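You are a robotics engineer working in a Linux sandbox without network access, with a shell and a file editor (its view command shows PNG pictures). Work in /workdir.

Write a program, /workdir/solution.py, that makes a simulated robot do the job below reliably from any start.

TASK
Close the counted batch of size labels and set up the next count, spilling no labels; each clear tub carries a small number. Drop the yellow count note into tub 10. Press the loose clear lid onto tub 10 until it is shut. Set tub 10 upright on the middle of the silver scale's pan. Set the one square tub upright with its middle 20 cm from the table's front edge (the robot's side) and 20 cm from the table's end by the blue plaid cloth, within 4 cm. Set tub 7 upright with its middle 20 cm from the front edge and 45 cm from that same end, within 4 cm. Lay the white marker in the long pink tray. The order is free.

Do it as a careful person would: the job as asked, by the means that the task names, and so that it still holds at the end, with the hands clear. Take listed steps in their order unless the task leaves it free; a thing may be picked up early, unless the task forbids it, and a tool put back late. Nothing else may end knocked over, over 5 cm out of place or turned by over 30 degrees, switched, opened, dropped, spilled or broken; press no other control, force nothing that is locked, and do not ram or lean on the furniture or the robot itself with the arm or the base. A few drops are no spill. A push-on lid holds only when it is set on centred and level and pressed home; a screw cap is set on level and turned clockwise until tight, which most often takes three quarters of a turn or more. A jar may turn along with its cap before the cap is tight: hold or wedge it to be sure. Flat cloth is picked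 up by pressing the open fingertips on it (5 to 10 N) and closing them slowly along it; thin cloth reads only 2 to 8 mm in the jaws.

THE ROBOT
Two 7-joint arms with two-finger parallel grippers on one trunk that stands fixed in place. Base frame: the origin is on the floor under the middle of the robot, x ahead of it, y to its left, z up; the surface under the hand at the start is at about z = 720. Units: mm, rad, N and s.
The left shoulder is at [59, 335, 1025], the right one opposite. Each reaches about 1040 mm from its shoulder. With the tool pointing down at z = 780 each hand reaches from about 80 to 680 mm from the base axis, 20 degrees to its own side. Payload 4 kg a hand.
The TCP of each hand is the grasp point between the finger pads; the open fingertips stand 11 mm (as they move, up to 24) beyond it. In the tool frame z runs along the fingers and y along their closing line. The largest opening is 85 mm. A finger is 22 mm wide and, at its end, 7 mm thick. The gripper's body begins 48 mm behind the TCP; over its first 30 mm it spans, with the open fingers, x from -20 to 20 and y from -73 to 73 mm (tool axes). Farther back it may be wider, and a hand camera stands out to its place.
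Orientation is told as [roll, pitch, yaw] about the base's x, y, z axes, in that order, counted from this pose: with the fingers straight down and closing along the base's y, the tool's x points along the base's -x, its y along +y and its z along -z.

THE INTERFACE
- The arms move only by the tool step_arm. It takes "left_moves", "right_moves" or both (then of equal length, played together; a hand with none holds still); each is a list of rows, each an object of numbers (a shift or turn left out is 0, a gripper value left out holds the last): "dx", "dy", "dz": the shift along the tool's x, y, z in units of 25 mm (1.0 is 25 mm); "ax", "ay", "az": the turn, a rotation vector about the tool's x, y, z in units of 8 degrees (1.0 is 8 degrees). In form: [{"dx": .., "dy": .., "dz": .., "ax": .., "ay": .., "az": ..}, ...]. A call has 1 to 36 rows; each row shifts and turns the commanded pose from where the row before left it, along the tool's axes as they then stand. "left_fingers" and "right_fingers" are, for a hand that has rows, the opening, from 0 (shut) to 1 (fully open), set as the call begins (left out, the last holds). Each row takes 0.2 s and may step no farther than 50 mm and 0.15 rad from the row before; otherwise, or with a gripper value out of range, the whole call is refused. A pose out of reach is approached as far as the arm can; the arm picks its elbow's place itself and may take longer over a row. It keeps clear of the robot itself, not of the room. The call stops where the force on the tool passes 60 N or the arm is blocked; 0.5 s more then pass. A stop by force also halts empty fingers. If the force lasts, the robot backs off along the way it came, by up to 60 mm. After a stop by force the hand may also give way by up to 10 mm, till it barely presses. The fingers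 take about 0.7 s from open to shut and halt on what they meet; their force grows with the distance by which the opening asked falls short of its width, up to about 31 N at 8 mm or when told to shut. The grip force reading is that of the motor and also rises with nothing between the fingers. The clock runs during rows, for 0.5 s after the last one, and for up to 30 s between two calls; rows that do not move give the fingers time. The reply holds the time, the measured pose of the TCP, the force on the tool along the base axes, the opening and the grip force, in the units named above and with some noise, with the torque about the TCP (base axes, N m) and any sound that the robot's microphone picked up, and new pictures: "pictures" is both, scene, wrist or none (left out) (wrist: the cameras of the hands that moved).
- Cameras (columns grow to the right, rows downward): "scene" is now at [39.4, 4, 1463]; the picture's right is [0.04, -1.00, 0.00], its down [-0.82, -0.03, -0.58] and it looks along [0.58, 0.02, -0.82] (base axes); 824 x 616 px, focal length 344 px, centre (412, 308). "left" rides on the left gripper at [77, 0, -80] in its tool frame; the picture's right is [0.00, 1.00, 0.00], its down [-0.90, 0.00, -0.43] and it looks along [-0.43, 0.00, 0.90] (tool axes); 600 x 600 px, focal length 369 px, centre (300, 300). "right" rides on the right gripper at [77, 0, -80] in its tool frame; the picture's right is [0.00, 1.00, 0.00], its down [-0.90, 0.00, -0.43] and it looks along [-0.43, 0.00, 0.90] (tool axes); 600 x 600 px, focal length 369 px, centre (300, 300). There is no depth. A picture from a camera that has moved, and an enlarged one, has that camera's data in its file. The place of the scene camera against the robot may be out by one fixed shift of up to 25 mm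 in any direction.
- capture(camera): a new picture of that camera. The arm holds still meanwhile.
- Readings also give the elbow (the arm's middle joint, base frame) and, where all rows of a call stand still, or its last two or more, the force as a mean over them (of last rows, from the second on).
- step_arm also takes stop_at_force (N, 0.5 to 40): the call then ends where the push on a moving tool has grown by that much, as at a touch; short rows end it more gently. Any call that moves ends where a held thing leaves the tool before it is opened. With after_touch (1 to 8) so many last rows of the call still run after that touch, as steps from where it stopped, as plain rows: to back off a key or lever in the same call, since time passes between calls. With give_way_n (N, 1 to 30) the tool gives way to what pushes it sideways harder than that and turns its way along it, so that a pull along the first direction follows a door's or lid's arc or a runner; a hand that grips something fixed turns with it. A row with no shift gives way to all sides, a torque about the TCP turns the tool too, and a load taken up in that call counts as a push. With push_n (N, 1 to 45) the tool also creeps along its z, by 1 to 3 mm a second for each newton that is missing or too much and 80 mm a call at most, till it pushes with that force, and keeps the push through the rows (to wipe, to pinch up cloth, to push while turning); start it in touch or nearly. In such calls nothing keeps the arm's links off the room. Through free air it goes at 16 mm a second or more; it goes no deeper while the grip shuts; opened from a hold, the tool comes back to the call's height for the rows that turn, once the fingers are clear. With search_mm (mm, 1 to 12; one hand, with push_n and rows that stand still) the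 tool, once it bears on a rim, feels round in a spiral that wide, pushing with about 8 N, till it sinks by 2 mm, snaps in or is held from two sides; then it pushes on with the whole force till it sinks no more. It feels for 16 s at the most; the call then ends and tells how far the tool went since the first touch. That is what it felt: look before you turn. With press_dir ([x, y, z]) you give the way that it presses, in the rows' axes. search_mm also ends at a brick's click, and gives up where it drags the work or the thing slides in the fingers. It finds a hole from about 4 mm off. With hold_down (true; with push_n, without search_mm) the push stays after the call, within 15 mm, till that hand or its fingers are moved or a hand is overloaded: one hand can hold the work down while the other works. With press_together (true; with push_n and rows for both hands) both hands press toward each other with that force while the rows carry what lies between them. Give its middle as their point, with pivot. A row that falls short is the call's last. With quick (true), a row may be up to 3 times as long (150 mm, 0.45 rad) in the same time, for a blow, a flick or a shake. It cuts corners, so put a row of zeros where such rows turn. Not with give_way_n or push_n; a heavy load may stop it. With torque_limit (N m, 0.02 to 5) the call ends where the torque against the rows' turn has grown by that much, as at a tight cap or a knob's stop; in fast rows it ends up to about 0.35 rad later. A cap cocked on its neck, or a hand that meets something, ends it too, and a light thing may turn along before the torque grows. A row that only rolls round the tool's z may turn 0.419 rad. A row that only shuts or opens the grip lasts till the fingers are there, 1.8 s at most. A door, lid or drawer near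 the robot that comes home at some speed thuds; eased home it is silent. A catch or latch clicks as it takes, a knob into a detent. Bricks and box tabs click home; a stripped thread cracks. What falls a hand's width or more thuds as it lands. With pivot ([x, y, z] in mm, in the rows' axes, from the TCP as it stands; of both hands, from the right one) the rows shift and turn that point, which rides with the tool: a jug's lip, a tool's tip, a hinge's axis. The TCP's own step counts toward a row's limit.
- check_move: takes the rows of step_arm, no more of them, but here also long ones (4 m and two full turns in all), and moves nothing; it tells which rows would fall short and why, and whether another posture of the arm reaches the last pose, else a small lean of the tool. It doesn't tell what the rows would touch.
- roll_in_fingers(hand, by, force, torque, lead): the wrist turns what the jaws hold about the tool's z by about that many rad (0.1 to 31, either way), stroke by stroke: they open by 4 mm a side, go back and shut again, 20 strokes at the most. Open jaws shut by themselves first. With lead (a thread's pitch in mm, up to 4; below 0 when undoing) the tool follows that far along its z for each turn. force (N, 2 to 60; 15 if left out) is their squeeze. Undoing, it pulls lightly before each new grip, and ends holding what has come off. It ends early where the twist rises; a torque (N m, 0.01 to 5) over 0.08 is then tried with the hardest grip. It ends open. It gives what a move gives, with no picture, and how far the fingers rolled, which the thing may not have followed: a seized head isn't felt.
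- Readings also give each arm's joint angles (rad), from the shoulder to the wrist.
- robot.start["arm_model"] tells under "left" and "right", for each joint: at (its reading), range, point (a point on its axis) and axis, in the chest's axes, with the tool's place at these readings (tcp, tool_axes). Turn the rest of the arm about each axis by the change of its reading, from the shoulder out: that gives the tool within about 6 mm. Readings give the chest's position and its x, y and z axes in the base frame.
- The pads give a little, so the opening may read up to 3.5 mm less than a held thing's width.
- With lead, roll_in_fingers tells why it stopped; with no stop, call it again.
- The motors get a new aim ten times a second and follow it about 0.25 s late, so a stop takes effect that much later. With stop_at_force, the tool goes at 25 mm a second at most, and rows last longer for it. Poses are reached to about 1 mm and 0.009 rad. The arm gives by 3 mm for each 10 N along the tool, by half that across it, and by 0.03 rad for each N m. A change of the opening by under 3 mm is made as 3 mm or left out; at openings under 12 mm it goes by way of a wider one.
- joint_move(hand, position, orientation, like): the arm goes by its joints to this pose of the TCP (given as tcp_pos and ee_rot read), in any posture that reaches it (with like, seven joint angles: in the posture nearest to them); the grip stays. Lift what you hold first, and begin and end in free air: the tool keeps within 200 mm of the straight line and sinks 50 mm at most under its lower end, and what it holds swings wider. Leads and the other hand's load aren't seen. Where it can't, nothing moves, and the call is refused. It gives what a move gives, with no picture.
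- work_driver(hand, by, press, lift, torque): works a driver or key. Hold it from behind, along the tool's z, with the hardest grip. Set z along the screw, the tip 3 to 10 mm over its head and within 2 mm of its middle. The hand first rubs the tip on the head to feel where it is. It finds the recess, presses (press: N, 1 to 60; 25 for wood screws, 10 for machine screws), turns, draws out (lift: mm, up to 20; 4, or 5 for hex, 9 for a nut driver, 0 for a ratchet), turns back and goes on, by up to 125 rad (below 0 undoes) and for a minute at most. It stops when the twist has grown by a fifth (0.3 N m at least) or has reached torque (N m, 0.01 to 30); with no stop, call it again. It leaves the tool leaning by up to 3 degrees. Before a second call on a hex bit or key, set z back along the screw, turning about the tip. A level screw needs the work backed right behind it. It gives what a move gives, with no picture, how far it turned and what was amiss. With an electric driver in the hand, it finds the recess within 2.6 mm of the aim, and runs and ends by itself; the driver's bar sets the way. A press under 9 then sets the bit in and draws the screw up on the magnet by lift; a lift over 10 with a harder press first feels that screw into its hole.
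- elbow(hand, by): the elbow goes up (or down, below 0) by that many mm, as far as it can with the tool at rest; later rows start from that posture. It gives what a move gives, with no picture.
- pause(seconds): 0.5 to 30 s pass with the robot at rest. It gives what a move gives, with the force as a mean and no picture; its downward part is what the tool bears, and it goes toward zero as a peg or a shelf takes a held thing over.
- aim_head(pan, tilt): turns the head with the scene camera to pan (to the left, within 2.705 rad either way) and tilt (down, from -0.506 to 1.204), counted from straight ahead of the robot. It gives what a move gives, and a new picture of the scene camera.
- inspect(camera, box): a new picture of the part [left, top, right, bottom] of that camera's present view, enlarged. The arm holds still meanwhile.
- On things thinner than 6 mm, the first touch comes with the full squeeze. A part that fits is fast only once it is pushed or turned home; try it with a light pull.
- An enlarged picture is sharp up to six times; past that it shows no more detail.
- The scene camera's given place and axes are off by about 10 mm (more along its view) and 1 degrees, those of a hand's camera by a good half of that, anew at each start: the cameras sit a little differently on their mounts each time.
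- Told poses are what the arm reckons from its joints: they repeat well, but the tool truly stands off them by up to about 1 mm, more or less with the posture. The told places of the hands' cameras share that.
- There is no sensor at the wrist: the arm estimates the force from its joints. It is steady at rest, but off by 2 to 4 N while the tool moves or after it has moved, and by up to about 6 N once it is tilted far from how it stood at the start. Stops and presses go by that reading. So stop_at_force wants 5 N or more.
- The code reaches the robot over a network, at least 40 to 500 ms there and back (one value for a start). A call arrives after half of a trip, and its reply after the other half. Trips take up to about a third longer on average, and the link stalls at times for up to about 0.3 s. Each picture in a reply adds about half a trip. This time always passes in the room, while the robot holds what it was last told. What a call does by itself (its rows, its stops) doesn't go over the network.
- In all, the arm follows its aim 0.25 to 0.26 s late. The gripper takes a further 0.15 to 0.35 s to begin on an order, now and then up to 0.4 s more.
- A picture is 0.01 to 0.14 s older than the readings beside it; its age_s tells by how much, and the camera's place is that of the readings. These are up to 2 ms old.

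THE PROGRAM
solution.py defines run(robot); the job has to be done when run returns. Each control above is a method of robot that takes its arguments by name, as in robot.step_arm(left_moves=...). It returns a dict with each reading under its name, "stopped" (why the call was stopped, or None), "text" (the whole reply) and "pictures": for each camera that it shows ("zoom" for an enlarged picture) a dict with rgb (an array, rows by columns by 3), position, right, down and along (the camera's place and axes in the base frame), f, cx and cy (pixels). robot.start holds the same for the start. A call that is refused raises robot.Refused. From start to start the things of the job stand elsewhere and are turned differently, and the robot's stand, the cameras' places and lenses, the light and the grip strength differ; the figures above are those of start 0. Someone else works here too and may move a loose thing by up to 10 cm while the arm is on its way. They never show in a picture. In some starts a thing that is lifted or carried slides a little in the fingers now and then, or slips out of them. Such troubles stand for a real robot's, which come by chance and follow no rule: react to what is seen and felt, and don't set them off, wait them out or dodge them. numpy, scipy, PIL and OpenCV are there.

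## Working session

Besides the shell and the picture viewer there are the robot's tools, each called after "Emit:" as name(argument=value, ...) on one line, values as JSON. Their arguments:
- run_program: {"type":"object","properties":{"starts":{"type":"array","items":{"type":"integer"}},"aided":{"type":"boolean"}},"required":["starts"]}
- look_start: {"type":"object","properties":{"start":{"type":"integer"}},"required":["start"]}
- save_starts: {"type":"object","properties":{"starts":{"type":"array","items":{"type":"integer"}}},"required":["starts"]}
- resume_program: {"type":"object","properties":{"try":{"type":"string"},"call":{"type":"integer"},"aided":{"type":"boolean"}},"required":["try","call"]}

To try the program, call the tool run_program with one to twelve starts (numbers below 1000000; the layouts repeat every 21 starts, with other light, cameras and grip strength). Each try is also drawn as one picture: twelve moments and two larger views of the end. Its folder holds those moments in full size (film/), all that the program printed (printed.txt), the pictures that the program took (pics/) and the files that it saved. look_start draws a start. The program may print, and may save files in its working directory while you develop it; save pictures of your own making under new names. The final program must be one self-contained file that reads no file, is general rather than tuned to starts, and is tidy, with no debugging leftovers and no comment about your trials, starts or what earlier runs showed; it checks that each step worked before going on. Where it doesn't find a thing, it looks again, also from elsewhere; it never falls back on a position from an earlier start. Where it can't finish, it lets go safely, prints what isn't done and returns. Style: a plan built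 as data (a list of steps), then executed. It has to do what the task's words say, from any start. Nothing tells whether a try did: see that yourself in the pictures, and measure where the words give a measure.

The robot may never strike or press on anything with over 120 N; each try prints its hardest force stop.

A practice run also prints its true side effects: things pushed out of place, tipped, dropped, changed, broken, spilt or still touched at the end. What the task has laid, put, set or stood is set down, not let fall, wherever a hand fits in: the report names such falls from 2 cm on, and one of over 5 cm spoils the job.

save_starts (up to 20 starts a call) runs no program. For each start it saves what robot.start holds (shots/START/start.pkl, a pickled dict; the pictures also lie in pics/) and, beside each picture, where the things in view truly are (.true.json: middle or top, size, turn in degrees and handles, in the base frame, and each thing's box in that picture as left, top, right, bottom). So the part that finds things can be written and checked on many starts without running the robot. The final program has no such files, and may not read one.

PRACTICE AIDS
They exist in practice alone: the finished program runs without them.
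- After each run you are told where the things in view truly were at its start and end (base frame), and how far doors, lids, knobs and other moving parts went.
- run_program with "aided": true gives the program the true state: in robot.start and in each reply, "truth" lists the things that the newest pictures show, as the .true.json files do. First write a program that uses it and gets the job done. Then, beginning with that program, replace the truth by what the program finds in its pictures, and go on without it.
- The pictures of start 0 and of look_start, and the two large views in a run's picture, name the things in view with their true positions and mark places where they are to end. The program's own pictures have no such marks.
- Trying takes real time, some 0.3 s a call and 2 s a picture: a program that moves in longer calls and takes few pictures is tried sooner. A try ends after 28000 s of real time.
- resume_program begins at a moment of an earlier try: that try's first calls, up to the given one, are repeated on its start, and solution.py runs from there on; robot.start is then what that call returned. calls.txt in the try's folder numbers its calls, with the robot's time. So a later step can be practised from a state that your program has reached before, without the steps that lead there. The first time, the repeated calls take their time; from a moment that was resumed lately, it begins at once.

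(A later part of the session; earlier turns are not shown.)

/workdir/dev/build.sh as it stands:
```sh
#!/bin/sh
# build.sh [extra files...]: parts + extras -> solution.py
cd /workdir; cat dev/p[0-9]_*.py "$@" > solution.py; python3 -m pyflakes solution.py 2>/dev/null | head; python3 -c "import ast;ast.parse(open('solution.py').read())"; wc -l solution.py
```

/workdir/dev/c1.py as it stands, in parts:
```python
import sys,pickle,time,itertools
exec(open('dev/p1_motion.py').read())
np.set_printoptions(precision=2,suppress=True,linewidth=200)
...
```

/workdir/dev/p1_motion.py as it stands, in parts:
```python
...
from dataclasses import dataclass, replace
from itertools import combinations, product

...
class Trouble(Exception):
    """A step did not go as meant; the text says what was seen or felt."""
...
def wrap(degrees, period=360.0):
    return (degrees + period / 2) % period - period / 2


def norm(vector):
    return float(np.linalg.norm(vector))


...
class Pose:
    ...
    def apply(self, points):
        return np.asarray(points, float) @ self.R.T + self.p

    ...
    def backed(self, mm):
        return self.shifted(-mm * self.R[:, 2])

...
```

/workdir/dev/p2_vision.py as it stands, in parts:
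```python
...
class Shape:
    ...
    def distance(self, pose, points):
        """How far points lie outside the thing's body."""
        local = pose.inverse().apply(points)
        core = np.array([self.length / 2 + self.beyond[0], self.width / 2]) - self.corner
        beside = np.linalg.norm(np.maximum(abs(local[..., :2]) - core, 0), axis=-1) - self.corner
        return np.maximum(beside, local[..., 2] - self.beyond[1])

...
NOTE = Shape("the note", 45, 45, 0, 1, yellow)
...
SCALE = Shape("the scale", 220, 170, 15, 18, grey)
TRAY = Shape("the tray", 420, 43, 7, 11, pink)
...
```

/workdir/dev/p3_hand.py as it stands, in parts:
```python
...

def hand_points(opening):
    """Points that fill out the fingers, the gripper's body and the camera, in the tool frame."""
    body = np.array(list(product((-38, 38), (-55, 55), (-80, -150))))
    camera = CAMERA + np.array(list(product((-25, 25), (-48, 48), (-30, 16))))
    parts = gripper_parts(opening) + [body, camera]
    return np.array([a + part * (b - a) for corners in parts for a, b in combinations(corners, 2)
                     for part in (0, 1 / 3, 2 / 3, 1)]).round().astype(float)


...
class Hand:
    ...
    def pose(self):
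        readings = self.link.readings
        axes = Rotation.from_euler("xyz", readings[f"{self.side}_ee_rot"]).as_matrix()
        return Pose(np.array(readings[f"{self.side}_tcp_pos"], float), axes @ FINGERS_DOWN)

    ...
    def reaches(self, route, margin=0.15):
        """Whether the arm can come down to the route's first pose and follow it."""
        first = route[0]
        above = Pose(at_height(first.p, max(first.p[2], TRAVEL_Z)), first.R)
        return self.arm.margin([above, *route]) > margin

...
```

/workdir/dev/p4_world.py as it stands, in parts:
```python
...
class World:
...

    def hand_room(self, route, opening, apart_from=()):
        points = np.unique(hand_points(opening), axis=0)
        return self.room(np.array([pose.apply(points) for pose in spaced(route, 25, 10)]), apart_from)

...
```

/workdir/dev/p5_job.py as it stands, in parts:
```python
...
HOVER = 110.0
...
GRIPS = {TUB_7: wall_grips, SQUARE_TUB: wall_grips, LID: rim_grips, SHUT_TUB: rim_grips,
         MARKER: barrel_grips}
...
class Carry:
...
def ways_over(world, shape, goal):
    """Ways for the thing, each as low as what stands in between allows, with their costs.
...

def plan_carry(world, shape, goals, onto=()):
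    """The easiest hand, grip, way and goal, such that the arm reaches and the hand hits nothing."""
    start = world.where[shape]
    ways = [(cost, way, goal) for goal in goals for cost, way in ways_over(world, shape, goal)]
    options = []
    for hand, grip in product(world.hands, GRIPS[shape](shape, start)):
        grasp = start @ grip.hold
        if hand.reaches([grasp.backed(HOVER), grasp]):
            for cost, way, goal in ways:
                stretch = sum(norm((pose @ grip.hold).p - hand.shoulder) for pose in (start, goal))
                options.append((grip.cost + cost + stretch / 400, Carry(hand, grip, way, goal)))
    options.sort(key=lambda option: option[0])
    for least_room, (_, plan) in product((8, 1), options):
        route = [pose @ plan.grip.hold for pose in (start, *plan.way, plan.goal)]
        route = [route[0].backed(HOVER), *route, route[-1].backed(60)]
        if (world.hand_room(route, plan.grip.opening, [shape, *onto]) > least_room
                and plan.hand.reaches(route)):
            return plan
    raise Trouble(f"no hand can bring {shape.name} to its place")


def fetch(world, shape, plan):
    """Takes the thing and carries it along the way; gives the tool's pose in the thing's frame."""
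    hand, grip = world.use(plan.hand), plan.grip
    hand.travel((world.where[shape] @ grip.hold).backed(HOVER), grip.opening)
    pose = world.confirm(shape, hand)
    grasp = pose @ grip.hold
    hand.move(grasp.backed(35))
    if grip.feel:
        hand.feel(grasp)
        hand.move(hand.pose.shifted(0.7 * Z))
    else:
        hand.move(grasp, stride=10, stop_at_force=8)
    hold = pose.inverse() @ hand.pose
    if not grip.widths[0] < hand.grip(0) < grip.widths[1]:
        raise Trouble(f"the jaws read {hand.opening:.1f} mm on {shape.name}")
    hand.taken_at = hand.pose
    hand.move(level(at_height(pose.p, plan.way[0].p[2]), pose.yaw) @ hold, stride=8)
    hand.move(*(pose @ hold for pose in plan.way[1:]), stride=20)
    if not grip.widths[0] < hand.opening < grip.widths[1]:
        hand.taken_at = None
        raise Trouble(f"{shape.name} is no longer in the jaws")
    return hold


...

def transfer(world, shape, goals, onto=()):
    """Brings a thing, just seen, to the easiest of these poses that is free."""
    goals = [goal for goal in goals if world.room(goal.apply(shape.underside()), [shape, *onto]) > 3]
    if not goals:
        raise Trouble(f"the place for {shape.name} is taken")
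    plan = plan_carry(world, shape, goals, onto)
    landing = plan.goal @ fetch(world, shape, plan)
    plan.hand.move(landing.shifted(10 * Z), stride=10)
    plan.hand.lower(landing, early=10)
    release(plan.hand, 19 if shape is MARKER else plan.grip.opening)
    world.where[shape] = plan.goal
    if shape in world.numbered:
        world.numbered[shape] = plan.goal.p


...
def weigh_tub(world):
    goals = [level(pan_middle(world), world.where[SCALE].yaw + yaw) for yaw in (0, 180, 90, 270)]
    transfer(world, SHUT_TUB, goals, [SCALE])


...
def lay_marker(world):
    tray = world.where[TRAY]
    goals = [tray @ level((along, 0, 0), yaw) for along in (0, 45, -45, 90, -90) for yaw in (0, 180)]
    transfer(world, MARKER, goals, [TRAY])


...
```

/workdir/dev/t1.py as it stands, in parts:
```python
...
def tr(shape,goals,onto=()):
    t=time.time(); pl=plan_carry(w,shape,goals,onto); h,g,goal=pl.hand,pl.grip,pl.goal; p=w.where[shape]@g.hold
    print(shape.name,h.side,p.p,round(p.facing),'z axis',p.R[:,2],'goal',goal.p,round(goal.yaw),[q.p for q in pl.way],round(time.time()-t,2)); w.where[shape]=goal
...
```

```bash
cd /workdir; python3 - <<'EOF'
s=open('dev/p5_job.py').read()
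a=s.index("def plan_carry"); b=s.index("def fetch(")
s=s[:a]+'''def plan_carry(world, shape, goals):
    """The easiest hand, grip, way and goal, such that the arm reaches and the hand hits nothing."""
    start = world.where[shape]
    ways = [(cost, way, goal) for goal in goals for cost, way in ways_over(world, shape, goal)]
    options = []
    for hand, grip in product(world.hands, GRIPS[shape](shape, start)):
        approach = [(start @ grip.hold).backed(HOVER), start @ grip.hold]
        room = world.hand_room(approach, grip.opening, [shape, *world.under(shape, start)])
        if room > 1 and hand.reaches(approach):
            for cost, way, goal in ways:
                stretch = sum(norm((pose @ grip.hold).p - hand.shoulder) for pose in (start, goal))
                cost += grip.cost + stretch / 400 + max(0.0, 12 - room) / 3
                options.append((cost, Carry(hand, grip, way, goal)))
    options.sort(key=lambda option: option[0])
    for least_room, (_, plan) in product((8, 1), options):
        route = [pose @ plan.grip.hold for pose in (start, *plan.way, plan.goal)]
        route = [route[0].backed(HOVER), *route, route[-1].backed(60)]
        apart_from = [shape, *world.under(shape, plan.goal)]
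        if (world.hand_room(route[2:], plan.grip.opening, apart_from) > least_room
                and plan.hand.reaches(route)):
            return plan
    raise Trouble(f"no hand can bring {shape.name} to its place")


'''+s[b:]
s=s.replace('''def transfer(world, shape, goals, onto=()):
    """Brings a thing, just seen, to the easiest of these poses that is free."""
    goals = [goal for goal in goals if world.room(goal.apply(shape.underside()), [shape, *onto]) > 3]
''','''def transfer(world, shape, goals, onto=None):
    """Brings a thing, just seen, to the easiest of these poses that is free."""
    goals = [goal for goal in goals if set(world.under(shape, goal)) <= {onto}]
''').replace("plan_carry(world, shape, goals, onto)","plan_carry(world, shape, goals)").replace("goals, [SCALE])","goals, SCALE)").replace("goals, [TRAY])","goals, TRAY)")
open('dev/p5_job.py','w').write(s)
s=open('dev/p4_world.py').read()
s=s.replace('''    def hand_room(self''','''    def under(self, shape, pose):
        """The other things that this one touches in that pose."""
        underside = pose.apply(shape.underside())
        return [other for other, place in self.where.items()
                if other not in (shape, NOTE) and other.distance(place, underside).min() < 2]

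    def hand_room(self''')
s=s.replace("        points = np.unique(hand_points(opening), axis=0)\n","        points = hand_points(opening)\n")
open('dev/p4_world.py','w').write(s)
s=open('dev/p3_hand.py').read()
s=s.replace("def hand_points(","@cache\ndef hand_points(").replace('''    return np.array([a + part * (b - a) for corners in parts for a, b in combinations(corners, 2)
                     for part in (0, 1 / 3, 2 / 3, 1)]).round().astype(float)''','''    return np.unique(np.round([a + part * (b - a) for corners in parts
                               for a, b in combinations(corners, 2) for part in (0, 0.5, 1)]), axis=0)''')
open('dev/p3_hand.py','w').write(s)
s=open('dev/p1_motion.py').read()
s=s.replace("from itertools","from functools import cache\nfrom itertools")
open('dev/p1_motion.py','w').write(s)
s=open('dev/t1.py').read()
s=s.replace("plan_carry(w,shape,goals,onto)","plan_carry(w,shape,goals)")
open('dev/t1.py','w').write(s)
EOF
python3 dev/t1.py | tail -5 ; dev/build.sh dev/debug.py
```

```text
the lid right [ 550.  -119.5  745. ] 0 z axis [ 0.  0. -1.] goal [487.  70. 781.] 9 [array([550., -70., 797.]), array([487., -70., 797.]), array([487.,  70., 797.])] 0.12
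tub 10 with its lid right [494.74  21.11 800.  ] 9 z axis [ 0.  0. -1.] goal [ 538. -250.  798.] 0 [array([487.,  70., 808.]), array([ 538., -250.,  808.])] 0.14
the square tub left [723.18 256.   796.22] -90 z axis [ 0.19 -0.   -0.98] goal [580. 350. 792.] 0 [array([800., 256., 810.]), array([650., 256., 810.]), array([580., 350., 810.])] 0.57
tub 7 right [802.81 -21.24 767.83] -96 z axis [ 0.25  0.38 -0.89] goal [580. 100. 764.] -11 [array([878., -34., 788.]), array([728., -34., 788.]), array([580., 100., 788.])] 0.57
the marker right [777.04  49.05 746.65] 53 z axis [ 0.23  0.3  -0.93] goal [ 675. -140.  731.] 90 [array([777.,  49., 751.]), array([ 675., -140.,  751.])] 1.15
1387 solution.py
```

```bash
cd /workdir; python3 - <<'EOF'
s=open('dev/p5_job.py').read()
s=s.replace('''                cost += grip.cost + stretch / 400 + max(0.0, 12 - room) / 3
''','''                twist = abs(wrap(approach[1].facing - hand.rest.facing))
                cost += grip.cost + stretch / 400 + twist / 300 + max(0.0, 12 - room) / 3
''')
open('dev/p5_job.py','w').write(s)
EOF
dev/build.sh dev/debug.py
```

```text
1388 solution.py
```

Emit:
run_program(starts=[8], aided=true)

```text
start 8: the program ran to its end; ended at 1121 s after 554 calls; force stops 0; side effects: none; picture: runs/013_start8/film.png
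truly, at the start (base frame, mm): count note middle [590.0, 310.0, 721.0], its own corners [[561.0, 323.0, 722.0], [576.0, 281.0, 722.0], [619.0, 297.0, 720.0], [604.0, 338.0, 720.0]], 100% lying open; number 10 tub middle [487.0, 70.0, 749.0], turned 99.0 degrees; kitchen scale pan top [538.0, -250.0, 738.0], turned -90.0 degrees; marker pen middle [784.0, 58.0, 727.0], turned -37.0 degrees; pen tray top [675.0, -185.0, 724.0], turned -90.0 degrees; number 7 tub middle [878.0, -34.0, 742.0], turned -101.0 degrees; square number 8 tub middle [800.0, 256.0, 756.0], turned -90.0 degrees; tub lid middle [550.0, -70.0, 723.0], turned -90.0 degrees; kitchen scale middle [520.0, -250.0, 729.0], turned -90.0 degrees; kitchen scale tare button middle [434.0, -305.0, 739.0], slid to -0.0 (shut 0.0, open 2.0); long pink tray middle [675.0, -185.0, 725.0], turned -90.0 degrees; xxxl size label middle [742.0, 232.0, 728.0], its own corners [[749.0, 244.0, 730.0], [736.0, 243.0, 725.0], [735.0, 220.0, 726.0], [748.0, 220.0, 733.0]], 100% lying open; count slip middle [676.0, -3.0, 724.0], its own corners [[665.0, 5.0, 725.0], [670.0, -16.0, 725.0], [688.0, -12.0, 725.0], [683.0, 10.0, 725.0]], 100% lying open; xxxl size label middle [750.0, 264.0, 729.0], its own corners [[759.0, 274.0, 730.0], [745.0, 277.0, 729.0], [741.0, 253.0, 728.0], [754.0, 251.0, 730.0]], 100% lying open; xxxl size label middle [748.0, 293.0, 727.0], its own corners [[753.0, 306.0, 725.0], [739.0, 304.0, 725.0], [742.0, 280.0, 727.0], [756.0, 282.0, 728.0]], 100% lying open; xxxl size label middle [748.0, 224.0, 729.0], its own corners [[744.0, 237.0, 727.0], [757.0, 235.0, 731.0], [753.0, 211.0, 731.0], [740.0, 213.0, 728.0]], 100% lying open
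truly, at the end (base frame, mm): count note middle [590.0, 309.0, 720.0], its own corners [[561.0, 322.0, 720.0], [575.0, 281.0, 720.0], [619.0, 296.0, 720.0], [604.0, 338.0, 720.0]], 100% lying open; number 10 tub middle [487.0, 70.0, 749.0], turned 99.0 degrees; kitchen scale pan top [538.0, -250.0, 738.0], turned -90.0 degrees; marker pen middle [677.0, -79.0, 731.0], turned -1.0 degrees; pen tray top [674.0, -185.0, 724.0], turned -90.0 degrees; number 7 tub middle [878.0, -34.0, 742.0], turned -101.0 degrees; square number 8 tub middle [582.0, 348.0, 756.0], turned -88.0 degrees; xxxl size label middle [530.0, 383.0, 727.0], its own corners [[535.0, 396.0, 726.0], [521.0, 394.0, 726.0], [525.0, 370.0, 727.0], [539.0, 373.0, 728.0]], 100% lying open; xxxl size label middle [546.0, 397.0, 728.0], its own corners [[536.0, 406.0, 726.0], [533.0, 392.0, 727.0], [556.0, 388.0, 730.0], [559.0, 401.0, 728.0]], 100% lying open; xxxl size label middle [537.0, 377.0, 730.0], its own corners [[541.0, 364.0, 731.0], [551.0, 374.0, 732.0], [534.0, 390.0, 728.0], [524.0, 380.0, 728.0]], 100% lying open; xxxl size label middle [564.0, 402.0, 729.0], its own corners [[551.0, 408.0, 729.0], [552.0, 394.0, 730.0], [576.0, 396.0, 728.0], [575.0, 410.0, 727.0]], 100% lying open; kitchen scale tare button middle [434.0, -305.0, 739.0], slid to -0.0 (shut 0.0, open 2.0); xxxl size label middle [533.0, 373.0, 726.0], its own corners [[545.0, 365.0, 726.0], [532.0, 359.0, 728.0], [522.0, 381.0, 726.0], [535.0, 387.0, 726.0]], 100% lying open; xxxl size label middle [551.0, 388.0, 726.0], its own corners [[538.0, 395.0, 726.0], [539.0, 381.0, 726.0], [563.0, 382.0, 726.0], [562.0, 396.0, 726.0]], 100% lying open; xxxl size label middle [546.0, 374.0, 729.0], its own corners [[556.0, 364.0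, 729.0], [560.0, 378.0, 730.0], [537.0, 384.0, 728.0], [533.0, 371.0, 729.0]], 100% lying open; xxxl size label middle [561.0, 387.0, 731.0], its own corners [[574.0, 387.0, 730.0], [567.0, 375.0, 729.0], [547.0, 387.0, 731.0], [554.0, 399.0, 732.0]], 100% lying open
truly, parts that move: kitchen scale tare button slides from 0 (shut) to 2 (open) mm: -0 at the start, -0 to -0 on the way, -0 at the end
[36] drop the note into tub 10: the note has no free way to the table's end
[42] drop the note into tub 10: the note has no free way to the table's end
[48] drop the note into tub 10: the note has no free way to the table's end
[54] drop the note into tub 10: the note has no free way to the table's end
[60] drop the note into tub 10: the note has no free way to the table's end
[94] set tub 7 in its place: the place for tub 7 is taken
[97] set tub 7 in its place: the place for tub 7 is taken
[100] set tub 7 in its place: the place for tub 7 is taken
[103] set tub 7 in its place: the place for tub 7 is taken
[106] set tub 7 in its place: the place for tub 7 is taken
[204] drop the note into tub 10: the note is not to be seen
[252] drop the note into tub 10: the note is not to be seen
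[300] drop the note into tub 10: the note is not to be seen
[348] drop the note into tub 10: the note is not to be seen
[396] drop the note into tub 10: the note is not to be seen
[402] set tub 7 in its place: the place for tub 7 is taken
[405] set tub 7 in its place: the place for tub 7 is taken
[408] set tub 7 in its place: the place for tub 7 is taken
[411] set tub 7 in its place: the place for tub 7 is taken
[414] set tub 7 in its place: the place for tub 7 is taken
[482] lay the marker in the tray: the tray is not to be seen
[554] Not done: drop the note into tub 10.
[554] Not done: press the lid onto tub 10.
[554] Not done: set tub 10 on the scale.
[554] Not done: set tub 7 in its place.
calls 554 cpu 58
```

```bash
cd /workdir; sed -n 1,75p runs/013_start8/log.txt | cut -c1-200; grep -n "=====" runs/013_start8/log.txt
```

```text
[1] t10 joint l 0  [ 399.8  520.5 1039.9] [-0. -0. 90.] w 85.2 F [0.6, 1.2, 0.7] 
[2] t14 joint r 0  [ 400.1 -520.1 1040. ] [  0.  -0. -90.] w 85.2 F [-0.7, 1.7, 0.2] 
[3] t15 step_ l 5  [ 420.3  382.  1023.6] [  0.  15. 100.] w 85.2 F [0.1, 2.2, 0.7] 
[5] t18 joint l 0  [561.6 204.1 900.1] [ 0. 15. 40.] w 85.2 F [-0.4, 1.9, -0.2] 
[6] t19 step_ l 1  [560.5 205.3 893.1] [ 0. 15. 40.] w 85.2 F [-1.1, 1.8, 1.7] 
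[8] t20 step_ l 2  [562.4 206.3 899.6] [ 0. 15. 40.] w 85.2 F [0.0, 0.3, 0.1] 
[9] t24 joint l 0  [ 470.1   93.2 1002.9] [ -0.  15. 100.] w 85.2 F [1.6, 2.7, -1.4] 
[11] t30 joint l 0  [686.4  90.2 982.3] [  0.  15. 180.] w 85.2 F [-0.6, 1.5, -0.5] 
[13] t33 joint l 0  [ 669.5  358.2 1002.8] [  0.  15. 160.] w 85.2 F [0.5, 0.2, 0.5] 
[15] t41 joint l 0  [ 399.5  519.6 1040.1] [-0.  0. 90.] w 85.2 F [0.2, 1.4, 0.2] 
[16] t42 step_ r 4  [ 421.1 -382.3 1023.2] [  -0.   15. -100.] w 85.2 F [-0.8, -1.2, 1.5] 
[18] t45 joint r 0  [ 561.6 -203.8  899.9] [ -0.  15. -40.] w 85.2 F [-0.4, -1.2, 2.1] 
[19] t46 step_ r 1  [ 560.4 -205.4  892.8] [  0.  15. -40.] w 85.2 F [0.3, -0.5, 0.7] 
[21] t48 step_ r 2  [ 561.7 -206.5  900.1] [  0.  15. -40.] w 85.2 F [0.5, -1.8, 0.0] 
[22] t52 joint r 0  [ 470.6  -92.7 1002.7] [   0.   15. -100.] w 85.2 F [-0.9, -0.9, 1.6] 
[24] t57 joint r 0  [686.4 -89.8 982.7] [  -0.   15. -180.] w 85.2 F [-1.5, -0.9, 1.4] 
[26] t60 joint r 0  [ 669.3 -358.3 1003.7] [   0.   15. -160.] w 85.2 F [0.6, -0.5, 0.8] 
[27] mount left [ 0.  -2.   2.1] [-0.5 -0.9  0.1]
[27] mount right [-3.6  0.  -9. ] [ 0.6  0.  -0.7]
[27] table [381.4 547.6 720. ] -0.22 1
[27] survey the note [590.3 309.3 721. ] 19.0
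[27] survey the lid [550.2 -70.3 726. ] 0.0
[27] survey tub 10 [485.5  70.1 778. ] 9.3
[27] survey tub 7 [878.3 -34.1 764. ] -11.1
[27] survey the square tub [798.7 255.4 792. ] -90.1
[27] survey the scale [ 520.4 -250.5  738. ] -180.0
[27] survey the tray [ 675.4 -184.9  731. ] -90.0
[27] survey the marker [776.   47.8 727. ] 52.5
[27] ===== drop the note into tub 10
[28] t83 joint r 0  [ 400.6 -520.1 1039.8] [  0.  -0. -90.] w 85.2 F [1.3, -1.2, 2.1] 
[29] t87 joint l 0  [476.2 122.6 910.8] [ -0.  15. 100.] w 85.2 F [1.3, 0.6, -0.5] 
[30]    fit tub 10 [485.3  68.9 778. ] yaw 10.1 tilt 0.0 s 0.71 v 1.00 ERR [-1.7 -1.1] 1.1 truez 749.0 tilt 0
[30]    fit tub 10 [485.3  68.8 778. ] yaw 9.9 tilt 0.0 s 0.70 v 1.00 ERR [-1.7 -1.2] 0.9 truez 749.0 tilt 0
[30]    fit tub 10 [486.1  69.4 774.7] yaw 9.4 tilt 0.4 s 0.96 v 1.00 ERR [-0.9 -0.6] 0.4 truez 749.0 tilt 0
[30]    fit tub 10 [515.1  47.1 778. ] yaw -80.7 tilt 0.0 s 0.50 v 1.00 
[30]    fit tub 10 [515.   46.7 779. ] yaw -80.5 tilt 0.7 s 0.49 v 1.00 
[31] t90 joint l 0  [318.3  66.7 929.1] [-20. -22.  38.] w 85.2 F [0.3, 2.1, 0.0] 
[33]    number 10
[34] t96 joint l 0  [631.2 344.4 899.9] [ 0. 15. 40.] w 85.2 F [-0.7, 0.0, 1.0] 
[35] t97 step_ l 2  [632.1 343.3 854.1] [-0. 15. 40.] w 85.2 F [0.2, 1.3, 0.3] 
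[36]    fit the note [589.8 309.1 721. ] yaw 19.5 tilt 0.0 s 1.00 v 1.00 ERR [-0.2 -0.9] 19.5 truez 721.0 tilt None
[36] PRINT drop the note into tub 10: the note has no free way to the table's end
[37] t99 step_ l 3  [640.5 351.2 900.1] [-0. 15. 40.] w 85.2 F [0.5, 0.6, 0.6] 
[38] t101 joint l 0  [527.4 103.7 907.5] [ 0. 15. 40.] w 85.2 F [1.2, 1.0, 0.7] 
[39]    fit tub 10 [486.5  69.5 774.7] yaw 9.4 tilt 0.4 s 0.96 v 1.00 ERR [-0.5 -0.5] 0.4 truez 749.0 tilt 0
[40] t104 joint l 0  [630.6 343.9 899.7] [-0. 15. 40.] w 85.2 F [1.0, 0.8, 0.3] 
[41] t105 step_ l 2  [631.  344.  853.4] [ 0. 15. 40.] w 85.2 F [-0.2, 0.8, 1.2] 
[42]    fit the note [588.6 308.7 721. ] yaw 19.3 tilt 0.0 s 0.75 v 1.00 ERR [-1.4 -1.3] 19.3 truez 721.0 tilt None
[42]    fit the note [588.6 308.7 721. ] yaw 19.3 tilt 0.0 s 0.75 v 1.00 ERR [-1.4 -1.3] 19.3 truez 721.0 tilt None
[42]    fit the note [710.3 223.7 721. ] yaw -0.1 tilt 0.0 s 0.33 v 1.00 
[42] PRINT drop the note into tub 10: the note has no free way to the table's end
[43] t106 step_ l 3  [640.8 350.9 900.8] [ 0. 15. 40.] w 85.2 F [0.0, 1.4, 0.5] 
[44] t108 joint l 0  [527.2 104.1 907.8] [ 0. 15. 40.] w 85.2 F [0.1, 1.2, 1.2] 
[45]    fit tub 10 [486.4  69.5 774.7] yaw 9.5 tilt 0.4 s 0.96 v 1.00 ERR [-0.6 -0.5] 0.5 truez 749.0 tilt 0
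[46] t111 joint l 0  [629.7 343.6 899.4] [-0. 15. 40.] w 85.2 F [0.0, 1.8, 0.9] 
[47] t112 step_ l 2  [629.8 342.8 854. ] [ 0. 15. 40.] w 85.2 F [0.2, 0.7, 0.9] 
[48]    fit the note [588.8 308.8 721. ] yaw 19.6 tilt 0.0 s 0.75 v 1.00 ERR [-1.2 -1.2] 19.6 truez 721.0 tilt None
[48]    fit the note [588.9 308.8 721. ] yaw 19.5 tilt 0.0 s 0.75 v 1.00 ERR [-1.1 -1.2] 19.5 truez 721.0 tilt None
[48]    fit the note [710.6 223.5 721. ] yaw -89.7 tilt 0.0 s 0.36 v 1.00 
[48] PRINT drop the note into tub 10: the note has no free way to the table's end
[49] t113 step_ l 3  [639.3 349.8 901.1] [ 0. 15. 40.] w 85.2 F [-0.2, 0.7, 1.1] 
[50] t115 joint l 0  [527.5 103.8 907.6] [ 0. 15. 40.] w 85.2 F [0.4, 1.2, -0.1] 
[51]    fit tub 10 [486.4  69.6 774.7] yaw 9.4 tilt 0.4 s 0.96 v 1.00 ERR [-0.6 -0.4] 0.4 truez 749.0 tilt 0
[52] t118 joint l 0  [630.  344.1 899.5] [-0. 15. 40.] w 85.2 F [-1.2, 1.0, 1.5] 
[53] t119 step_ l 2  [629.  342.8 853.8] [ 0. 15. 40.] w 85.2 F [1.5, 1.0, 0.7] 
[54]    fit the note [588.8 308.8 721. ] yaw 19.2 tilt 0.0 s 0.75 v 1.00 ERR [-1.2 -1.2] 19.2 truez 721.0 tilt None
[54]    fit the note [588.9 308.9 721. ] yaw 19.3 tilt 0.0 s 0.75 v 1.00 ERR [-1.1 -1.1] 19.3 truez 721.0 tilt None
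[54]    fit the note [710.3 223.7 721. ] yaw -0.0 tilt 0.0 s 0.33 v 1.00 
[54] PRINT drop the note into tub 10: the note has no free way to the table's end
[55] t120 step_ l 3  [638.6 349.7 900.9] [ 0. 15. 40.] w 85.2 F [-1.2, 1.5, 1.1] 
[56] t122 joint l 0  [527.3 103.9 907.5] [-0. 15. 40.] w 85.2 F [0.5, 1.6, 0.5] 
[57]    fit tub 10 [486.3  69.6 774.7] yaw 9.4 tilt 0.4 s 0.96 v 1.00 ERR [-0.7 -0.4] 0.4 truez 749.0 tilt 0
[58] t125 joint l 0  [630.  343.5 900. ] [-0. 15. 40.] w 85.2 F [0.1, 1.4, 0.8] 
[59] t126 step_ l 2  [629.9 343.3 853.7] [ 0. 15. 40.] w 85.2 F [0.6, 1.3, 1.6] 
[60]    fit the note [588.7 308.7 721. ] yaw 19.4 tilt 0.0 s 0.75 v 1.00 ERR [-1.3 -1.3] 19.4 truez 721.0 tilt None
29:[27] ===== drop the note into tub 10
80:[61] ===== set the square tub in its place
127:[87] ===== set tub 7 in its place
158:[109] ===== lay the marker in the tray
219:[155] ===== drop the note into tub 10
477:[397] ===== set the square tub in its place
480:[399] ===== set tub 7 in its place
504:[417] ===== lay the marker in the tray
```

```bash
cd /workdir; (sed -n '80,140p;158,218p' runs/013_start8/log.txt; sed -n '504,520p' runs/013_start8/log.txt) | grep -v "s 0\.[0-4]" | cut -c1-190 | sed 's/ F \[[^]]*\]//'
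```

```text
[61] ===== set the square tub in its place
[62] t134 joint l 0  [758.  290.1 924.6] [ -0.  15. 140.] w 85.2 
[63]    fit the square tub [799.8 254.4 792. ] yaw -90.0 tilt 0.0 s 0.71 v 1.00 ERR [-0.2 -1.6] -0.0 truez 756.0 tilt 0
[63]    fit the square tub [800.6 256.2 792. ] yaw -90.1 tilt 0.0 s 0.71 v 1.00 ERR [0.6 0.2] -0.1 truez 756.0 tilt 0
[63]    fit the square tub [805.1 255.2 786.8] yaw -90.1 tilt 4.6 s 0.75 v 1.00 ERR [ 5.1 -0.8] -0.1 truez 756.0 tilt 0
[63]    fit the square tub [830.5 254.9 789.3] yaw -90.1 tilt 0.8 s 0.64 v 0.96 ERR [30.5 -1.1] -0.1 truez 756.0 tilt 0
[64] t139 joint l 0  [757.6 220.5 965.4] [   0.   15. -140.] w 85.2 
[65]    fit the square tub [799.4 254.3 792. ] yaw -90.0 tilt 0.0 s 0.65 v 1.00 ERR [-0.6 -1.7] -0.0 truez 756.0 tilt 0
[65]    fit the square tub [799.4 254.3 792. ] yaw -90.0 tilt 0.0 s 0.65 v 1.00 ERR [-0.6 -1.7] -0.0 truez 756.0 tilt 0
[65]    fit the square tub [798.6 255.  788.9] yaw -90.0 tilt 0.4 s 0.78 v 1.00 ERR [-1.4 -1. ] 0.0 truez 756.0 tilt 0
[65]    fit the square tub [800.9 224.6 792. ] yaw 89.9 tilt 0.0 s 0.70 v 1.00 ERR [  0.9 -31.4] -0.1 truez 756.0 tilt 0
[65]    fit the square tub [802.1 224.  795.5] yaw 90.4 tilt 4.4 s 0.72 v 1.00 ERR [  2.1 -32. ] 0.4 truez 756.0 tilt 0
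[66] t141 step_ l 3  [750.9 206.1 965. ] [   0.   15. -160.] w 85.2 
[67]    fit the square tub [799.4 254.6 792. ] yaw 90.0 tilt 0.0 s 0.75 v 1.00 ERR [-0.6 -1.4] -0.0 truez 756.0 tilt 0
[67]    fit the square tub [800.5 256.9 792.6] yaw 90.0 tilt 4.1 s 0.89 v 1.00 ERR [0.5 0.9] -0.0 truez 756.0 tilt 0
[67]    fit the square tub [800.7 279.1 792. ] yaw 88.5 tilt 0.0 s 0.66 v 1.00 ERR [ 0.7 23.1] -1.5 truez 756.0 tilt 0
[67]    fit the square tub [799.  279.5 793.6] yaw 89.6 tilt 5.6 s 0.65 v 1.00 ERR [-1.  23.5] -0.4 truez 756.0 tilt 0
[68] t142 step_ l 3  [758.8 222.7 964.6] [  -0.   15. -140.] w 85.2 
[69]    fit the square tub [799.6 256.8 792.6] yaw 91.2 tilt 4.1 s 0.75 v 1.00 ERR [-0.4  0.8] 1.2 truez 756.0 tilt 0
[69]    fit the square tub [799.3 256.  792. ] yaw -90.0 tilt 0.0 s 0.71 v 1.00 ERR [-0.7 -0. ] 0.0 truez 756.0 tilt 0
[69]    fit the square tub [798.4 255.  789.1] yaw -90.0 tilt 0.4 s 0.78 v 1.00 ERR [-1.6 -1. ] 0.0 truez 756.0 tilt 0
[69]    fit the square tub [801.2 225.3 792. ] yaw 90.2 tilt 0.0 s 0.63 v 1.00 ERR [  1.2 -30.7] 0.2 truez 756.0 tilt 0
[69]    fit the square tub [802.5 224.5 795.7] yaw 90.5 tilt 5.4 s 0.67 v 1.00 ERR [  2.5 -31.5] 0.5 truez 756.0 tilt 0
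[70] t150 joint l 0  [702.6 262.8 905.6] [-10.   4.  92.] w 85.2 
[71] t152 step_ l 1 {'left_fingers': 0.33} [702.6 262.6 905.7] [-10.   4.  91.] w 28.1 
[72]    fit the square tub [797.9 256.4 792.7] yaw 89.6 tilt 4.1 s 0.65 v 0.91 ERR [-2.1  0.4] -0.4 truez 756.0 tilt 0
[73] t153 step_ l 3  [714.5 260.1 831.1] [-11.   4.  90.] w 28.1 
[74] t155 step_ l 4 {'stop_at_force': 8} [721.9 257.9 796.8] [-11.   4.  89.] w 28.1 
[75] t157 step_ l 1 {'left_fingers': 0.0} [721.8 257.8 797.9] [-11.   4.  89.] w 6.8 
[76] t158 step_ l 1  [721.7 257.8 797.9] [-11.   4.  89.] w 6.8 
[77] t159 step_ l 3  [720.9 257.7 814. ] [-11.  -0.  89.] w 6.8 
[78] t162 step_ l 14  [504.6 344.  813.7] [-11.  -0.  91.] w 6.8 
[79] t163 step_ l 1  [504.8 346.7 805.3] [-11.  -0.  91.] w 6.8 
[80] t164 step_ l 4 {'stop_at_force': 5} [505.9 346.6 801.5] [-11.  -0.  91.] w 6.8 ["stopped in row 4 (left hand): the force on the tool changed by as much as was asked; t
[81] t166 step_ l 1 {'left_fingers': 0.33} [505.2 346.4 801.3] [-11.  -0.  91.] w 28.1 
[82] t166 step_ l 1  [505.1 346.4 801.3] [-11.  -0.  91.] w 28.1 
[83] t168 step_ l 4  [499.3 346.2 830.7] [-11.  -0.  91.] w 28.1 
[84] t169 step_ l 3  [487.9 345.2 900.3] [-11.  -0.  91.] w 28.1 
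[85] t171 joint l 0  [571.3 399.8 925. ] [  0.  15. 100.] w 28.1 
[86] t173 step_ l 1 {'left_fingers': 1.0} [571.4 400.2 925.1] [  0.  15. 100.] w 85.2 
[87]    fit the square tub [581.4 347.2 792. ] yaw 90.7 tilt 0.0 s 0.62 v 1.00 ERR [-0.6 -0.8] -1.3 truez 756.0 tilt 0
[87]    fit the square tub [581.5 347.2 789.2] yaw -88.2 tilt 0.0 s 1.00 v 1.00 ERR [-0.5 -0.8] -0.2 truez 756.0 tilt 0
[87]    fit the square tub [612.9 348.3 789.3] yaw -88.1 tilt 0.3 s 0.50 v 1.00 
[87] ===== set tub 7 in its place
[88] t177 joint l 0  [813.1  11.6 899.6] [ -3.  26. 139.] w 85.2 
[89] t178 step_ l 1  [813.3  11.  884.2] [ -4.  26. 138.] w 85.2 
[90]    fit tub 7 [876.  -34.6 764. ] yaw -10.2 tilt 0.0 s 0.64 v 1.00 ERR [-2.  -0.6] 0.8 truez 742.0 tilt 0
[90]    fit tub 7 [875.9 -34.6 764. ] yaw -10.1 tilt 0.0 s 0.64 v 1.00 ERR [-2.1 -0.6] 0.9 truez 742.0 tilt 0
[90]    fit tub 7 [877.8 -35.1 760.5] yaw -11.0 tilt 0.4 s 0.99 v 1.00 ERR [-0.2 -1.1] -0.0 truez 742.0 tilt 0
[90]    fit tub 7 [904.3 -39.6 764. ] yaw -9.9 tilt 0.0 s 0.54 v 1.00 ERR [26.3 -5.6] 1.1 truez 742.0 tilt 0
[90]    fit tub 7 [904.4 -38.3 761.6] yaw -11.0 tilt 8.3 s 0.63 v 1.00 ERR [26.4 -4.3] 0.0 truez 742.0 tilt 0
[91] t180 step_ l 2  [807.5  15.7 899.9] [ -4.  27. 138.] w 85.2 
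[92] t186 joint l 0  [719.6  21.8 914.5] [-20. -22.  19.] w 85.2 
[94]    number 7
[94] PRINT set tub 7 in its place: the place for tub 7 is taken
[95] t192 joint l 0  [812.8  10.1 900.4] [ -4.  27. 138.] w 85.2 
[96] t193 step_ l 1  [813.1  12.  879.6] [ -4.  27. 139.] w 85.2 
[109] ===== lay the marker in the tray
[110] t203 step_ l 2  [805.6  16.3 900.4] [ -4.  27. 138.] w 85.2 
[111] t209 joint l 0  [ 399.9  520.4 1040.1] [-0.  0. 90.] w 85.2 
[112] t212 joint r 0  [ 665.9 -237.2  899.3] [   0.   15. -100.] w 85.2 
[113] t213 step_ r 2  [ 666.6 -238.   864.4] [   0.   15. -100.] w 85.2 
[114]    fit the tray [ 677.6 -182.1  731. ] yaw -90.5 tilt 0.0 s 0.67 v 0.75 ERR [2.6 2.9] -0.5 truez 725.0 tilt 0
[114]    fit the tray [ 677.6 -182.   731. ] yaw -90.5 tilt 0.0 s 0.67 v 0.75 ERR [2.6 3. ] -0.5 truez 725.0 tilt 0
[114]    fit the tray [ 677.3 -216.9  731. ] yaw -90.5 tilt 0.0 s 0.68 v 0.65 ERR [  2.3 -31.9] -0.5 truez 725.0 tilt 0
[115] t214 step_ r 1  [ 667.9 -269.7  864. ] [  -0.   15. -100.] w 85.2 
[116]    fit the tray [ 677.9 -217.4  731. ] yaw -90.5 tilt 0.0 s 0.53 v 0.73 ERR [  2.9 -32.4] -0.5 truez 725.0 tilt 0
[116]    fit the tray [ 678.3 -182.   731. ] yaw -90.5 tilt 0.0 s 0.75 v 0.69 ERR [3.3 3. ] -0.5 truez 725.0 tilt 0
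[116]    fit the tray [ 677.8 -234.9  731. ] yaw -90.6 tilt 0.0 s 0.62 v 0.65 ERR [  2.8 -49.9] -0.6 truez 725.0 tilt 0
[117] t215 step_ r 1  [ 668.6 -235.6  863.3] [   0.   15. -100.] w 85.2 
[118]    fit the tray [ 678.3 -181.2  731. ] yaw -90.4 tilt 0.0 s 0.72 v 0.75 ERR [3.3 3.8] -0.4 truez 725.0 tilt 0
[118]    fit the tray [ 678.3 -181.2  731. ] yaw -90.4 tilt 0.0 s 0.72 v 0.75 ERR [3.3 3.8] -0.4 truez 725.0 tilt 0
[118]    fit the tray [ 677.9 -218.   731. ] yaw -90.4 tilt 0.0 s 0.61 v 0.69 ERR [  2.9 -33. ] -0.4 truez 725.0 tilt 0
[119] t216 step_ r 3  [ 667.  -244.6  900.7] [   0.   15. -100.] w 85.2 
[120] t222 joint r 0  [ 692.8 -193.3  910.7] [3. 3. 1.] w 85.2 
[121]    fit the tray [ 676.3 -188.7  731. ] yaw -90.3 tilt 0.0 s 0.69 v 0.94 ERR [ 1.3 -3.7] -0.3 truez 725.0 tilt 0
[121]    fit the tray [ 676.  -188.7  731. ] yaw -90.3 tilt 0.0 s 0.71 v 0.94 ERR [ 1.  -3.7] -0.3 truez 725.0 tilt 0
[121]    fit the tray [ 675.9 -229.4  731. ] yaw -89.7 tilt 0.0 s 0.79 v 0.83 ERR [  0.9 -44.4] 0.3 truez 725.0 tilt 0
[122] t236 joint r 0  [ 649.1 -182.8  903.9] [  0.  15. 120.] w 85.2 
[123]    fit the tray [ 678.3 -227.   731. ] yaw -90.4 tilt 0.0 s 0.83 v 0.67 ERR [  3.3 -42. ] -0.4 truez 725.0 tilt 0
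[123]    fit the tray [ 678.6 -181.7  731. ] yaw -90.4 tilt 0.0 s 0.87 v 0.73 ERR [3.6 3.3] -0.4 truez 725.0 tilt 0
[123]    fit the tray [ 678.3 -209.4  731. ] yaw -90.4 tilt 0.0 s 0.86 v 0.67 ERR [  3.3 -24.4] -0.4 truez 725.0 tilt 0
[124] t244 joint r 0  [ 652.  -228.4  903.8] [   0.   15. -120.] w 85.2 
[125]    fit the tray [ 678.6 -181.7  731. ] yaw -90.0 tilt 0.0 s 0.80 v 0.77 ERR [3.6 3.3] -0.0 truez 725.0 tilt 0
[125]    fit the tray [ 677.8 -181.7  731. ] yaw -90.3 tilt 0.0 s 0.88 v 0.77 ERR [2.8 3.3] -0.3 truez 725.0 tilt 0
[125]    fit the tray [ 677.6 -227.8  731. ] yaw -90.4 tilt 0.0 s 0.76 v 0.79 ERR [  2.6 -42.8] -0.4 truez 725.0 tilt 0
[126] t248 joint r 0  [725.4  29.2 900.1] [   0.   15. -160.] w 85.2 
[127] t249 step_ r 2  [726.1  29.4 859.9] [  -0.   15. -160.] w 85.2 
[128]    fit the marker [775.8  47.  727. ] yaw 52.4 tilt 0.0 s 0.91 v 1.00 ERR [ -8.2 -11. ] -0.6 truez 727.0 tilt 90
[129] t251 step_ r 3  [716.   26.6 899.7] [  -0.   15. -160.] w 85.2 
[130] t258 joint r 0  [ 399.8 -519.6 1040.1] [  0.  -0. -90.] w 85.2 
[131] t262 joint l 0  [754.   74.2 899.8] [-15.  -0.  53.] w 85.2 
[132] t264 step_ l 1 {'left_fingers': 0.28} [753.7  74.2 899.9] [-15.  -0.  52.] w 24.0 
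[133] t265 step_ l 2  [754.   74.2 854.2] [-15.   0.  52.] w 24.0 
[134]    fit the marker [776.4  47.2 727. ] yaw 52.4 tilt 0.0 s 0.93 v 1.00 ERR [ -7.6 -10.8] -0.6 truez 727.0 tilt 90
[135] t266 step_ l 3  [769.8  61.8 784.3] [-16.  -0.  53.] w 24.0 
[136] t268 step_ l 4 {'stop_at_force': 8} [776.4  57.3 752.5] [-15.  -0.  52.] w 24.0 
[137] t270 step_ l 5 {'stop_at_force': 5} [776.8  57.  747.6] [-15.  -0.  52.] w 24.0 ["stopped in row 5 (left hand): the force on the tool changed by as much as was asked;
[138] t271 step_ l 1  [776.9  56.9 747.6] [-15.  -0.  52.] w 24.0 
[139] t272 step_ l 1 {'left_fingers': 0.0} [776.8  56.9 747.5] [-15.  -0.  52.] w 13.2 
[140] t272 step_ l 1  [776.8  56.9 747.5] [-15.  -0.  52.] w 13.2 
[141] t274 step_ l 4  [777.4  56.9 772.9] [-15.  -0.  52.] w 13.2 
[142] t277 step_ l 13  [673.  -82.4 771.7] [-15.   0.  90.] w 13.2 
[143] t278 step_ l 2  [672.3 -84.2 761. ] [-15.  -0.  89.] w 13.2 
[144] t280 step_ l 4 {'stop_at_force': 5} [672.5 -83.4 752.2] [-15.  -1.  89.] w 13.2 
[145] t281 step_ l 1 {'left_fingers': 0.22} [672.6 -83.5 752.5] [-15.  -1.  89.] w 19.2 
[146] t282 step_ l 1  [672.6 -83.5 752.4] [-15.  -1.  89.] w 19.2 
[147] t283 step_ l 3  [664.2 -83.8 781. ] [-15.  -1.  89.] w 19.2 
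[148] t284 step_ l 4  [648.8 -83.5 900. ] [-15.  -1.  89.] w 19.2 
[149] t290 joint l 0  [ 399.9  520.6 1040.2] [-0.  0. 90.] w 19.2 
[150] t291 step_ l 1 {'left_fingers': 1.0} [ 399.9  520.4 1040. ] [-0.  0. 90.] w 85.2 
[151] t294 joint r 0  [ 668.2 -234.2  899.9] [   0.   15. -100.] w 85.2 
[152] t295 step_ r 2  [ 668.1 -235.5  863.4] [  -0.   15. -100.] w 85.2 
[153]    fit the tray [ 677.2 -181.9  731. ] yaw -90.3 tilt 0.0 s 0.74 v 0.75 ERR [3.2 3.1] -0.3 truez 725.0 tilt 0
[153]    fit the tray [ 676.9 -181.8  731. ] yaw -90.2 tilt 0.0 s 0.64 v 0.75 ERR [2.9 3.2] -0.2 truez 725.0 tilt 0
[153]    fit the tray [ 677.1 -215.7  731. ] yaw -90.7 tilt 0.0 s 0.68 v 0.65 ERR [  3.1 -30.7] -0.7 truez 725.0 tilt 0
[154] t298 step_ r 3  [ 669.7 -144.9  864.8] [   0.   15. -100.] w 85.2 
[155]    fit the marker [677.  -89.6 731. ] yaw 89.1 tilt 0.0 s 0.93 v 1.00 ERR [  0.  -10.6] 0.1 truez 731.0 tilt 90
[417] ===== lay the marker in the tray
[418] t814 step_ l 2  [794.4  -2.5 899.8] [  1.  27. 160.] w 85.2 
[419] t821 joint l 0  [ 399.9  520.3 1039.9] [-0. -0. 90.] w 85.2 
[420] t824 joint r 0  [ 668.4 -234.8  899.5] [   0.   15. -100.] w 85.2 
[421] t826 step_ r 2  [ 667.2 -234.4  863.5] [  -0.   15. -100.] w 85.2 
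[422]    fit the tray [ 677.  -182.1  731. ] yaw -90.2 tilt 0.0 s 0.66 v 0.73 ERR [3.  2.9] -0.2 truez 725.0 tilt 0
[422]    fit the tray [ 676.8 -182.1  731. ] yaw -90.3 tilt 0.0 s 0.66 v 0.73 ERR [2.8 2.9] -0.3 truez 725.0 tilt 0
[422]    fit the tray [ 674.3 -211.9  731. ] yaw -90.1 tilt 0.0 s 0.51 v 0.67 ERR [  0.3 -26.9] -0.1 truez 725.0 tilt 0
[423] t827 step_ r 3  [ 666.1 -243.7  900.8] [   0.   15. -100.] w 85.2 
[424] t832 joint r 0  [ 694.8 -189.9  911.4] [3. 3. 1.] w 85.2 
[425]    fit the tray [ 675.9 -185.5  731. ] yaw -89.8 tilt 0.0 s 0.53 v 0.94 ERR [ 1.9 -0.5] 0.2 truez 725.0 tilt 0
[425]    fit the tray [ 676. -189.  731.] yaw -89.8 tilt 0.0 s 0.57 v 0.88 ERR [ 2. -4.] 0.2 truez 725.0 tilt 0
[426] t836 joint r 0  [ 400.2 -520.3 1040.1] [  0.   0. -90.] w 85.2 
[427] t838 step_ l 4  [ 421.5  382.2 1023.9] [  0.  15. 100.] w 85.2 
[429] t841 joint l 0  [561.5 204.2 899.6] [ 0. 15. 40.] w 85.2 
[430] t842 step_ l 1  [560.5 205.4 892.9] [-0. 15. 40.] w 85.2 
```

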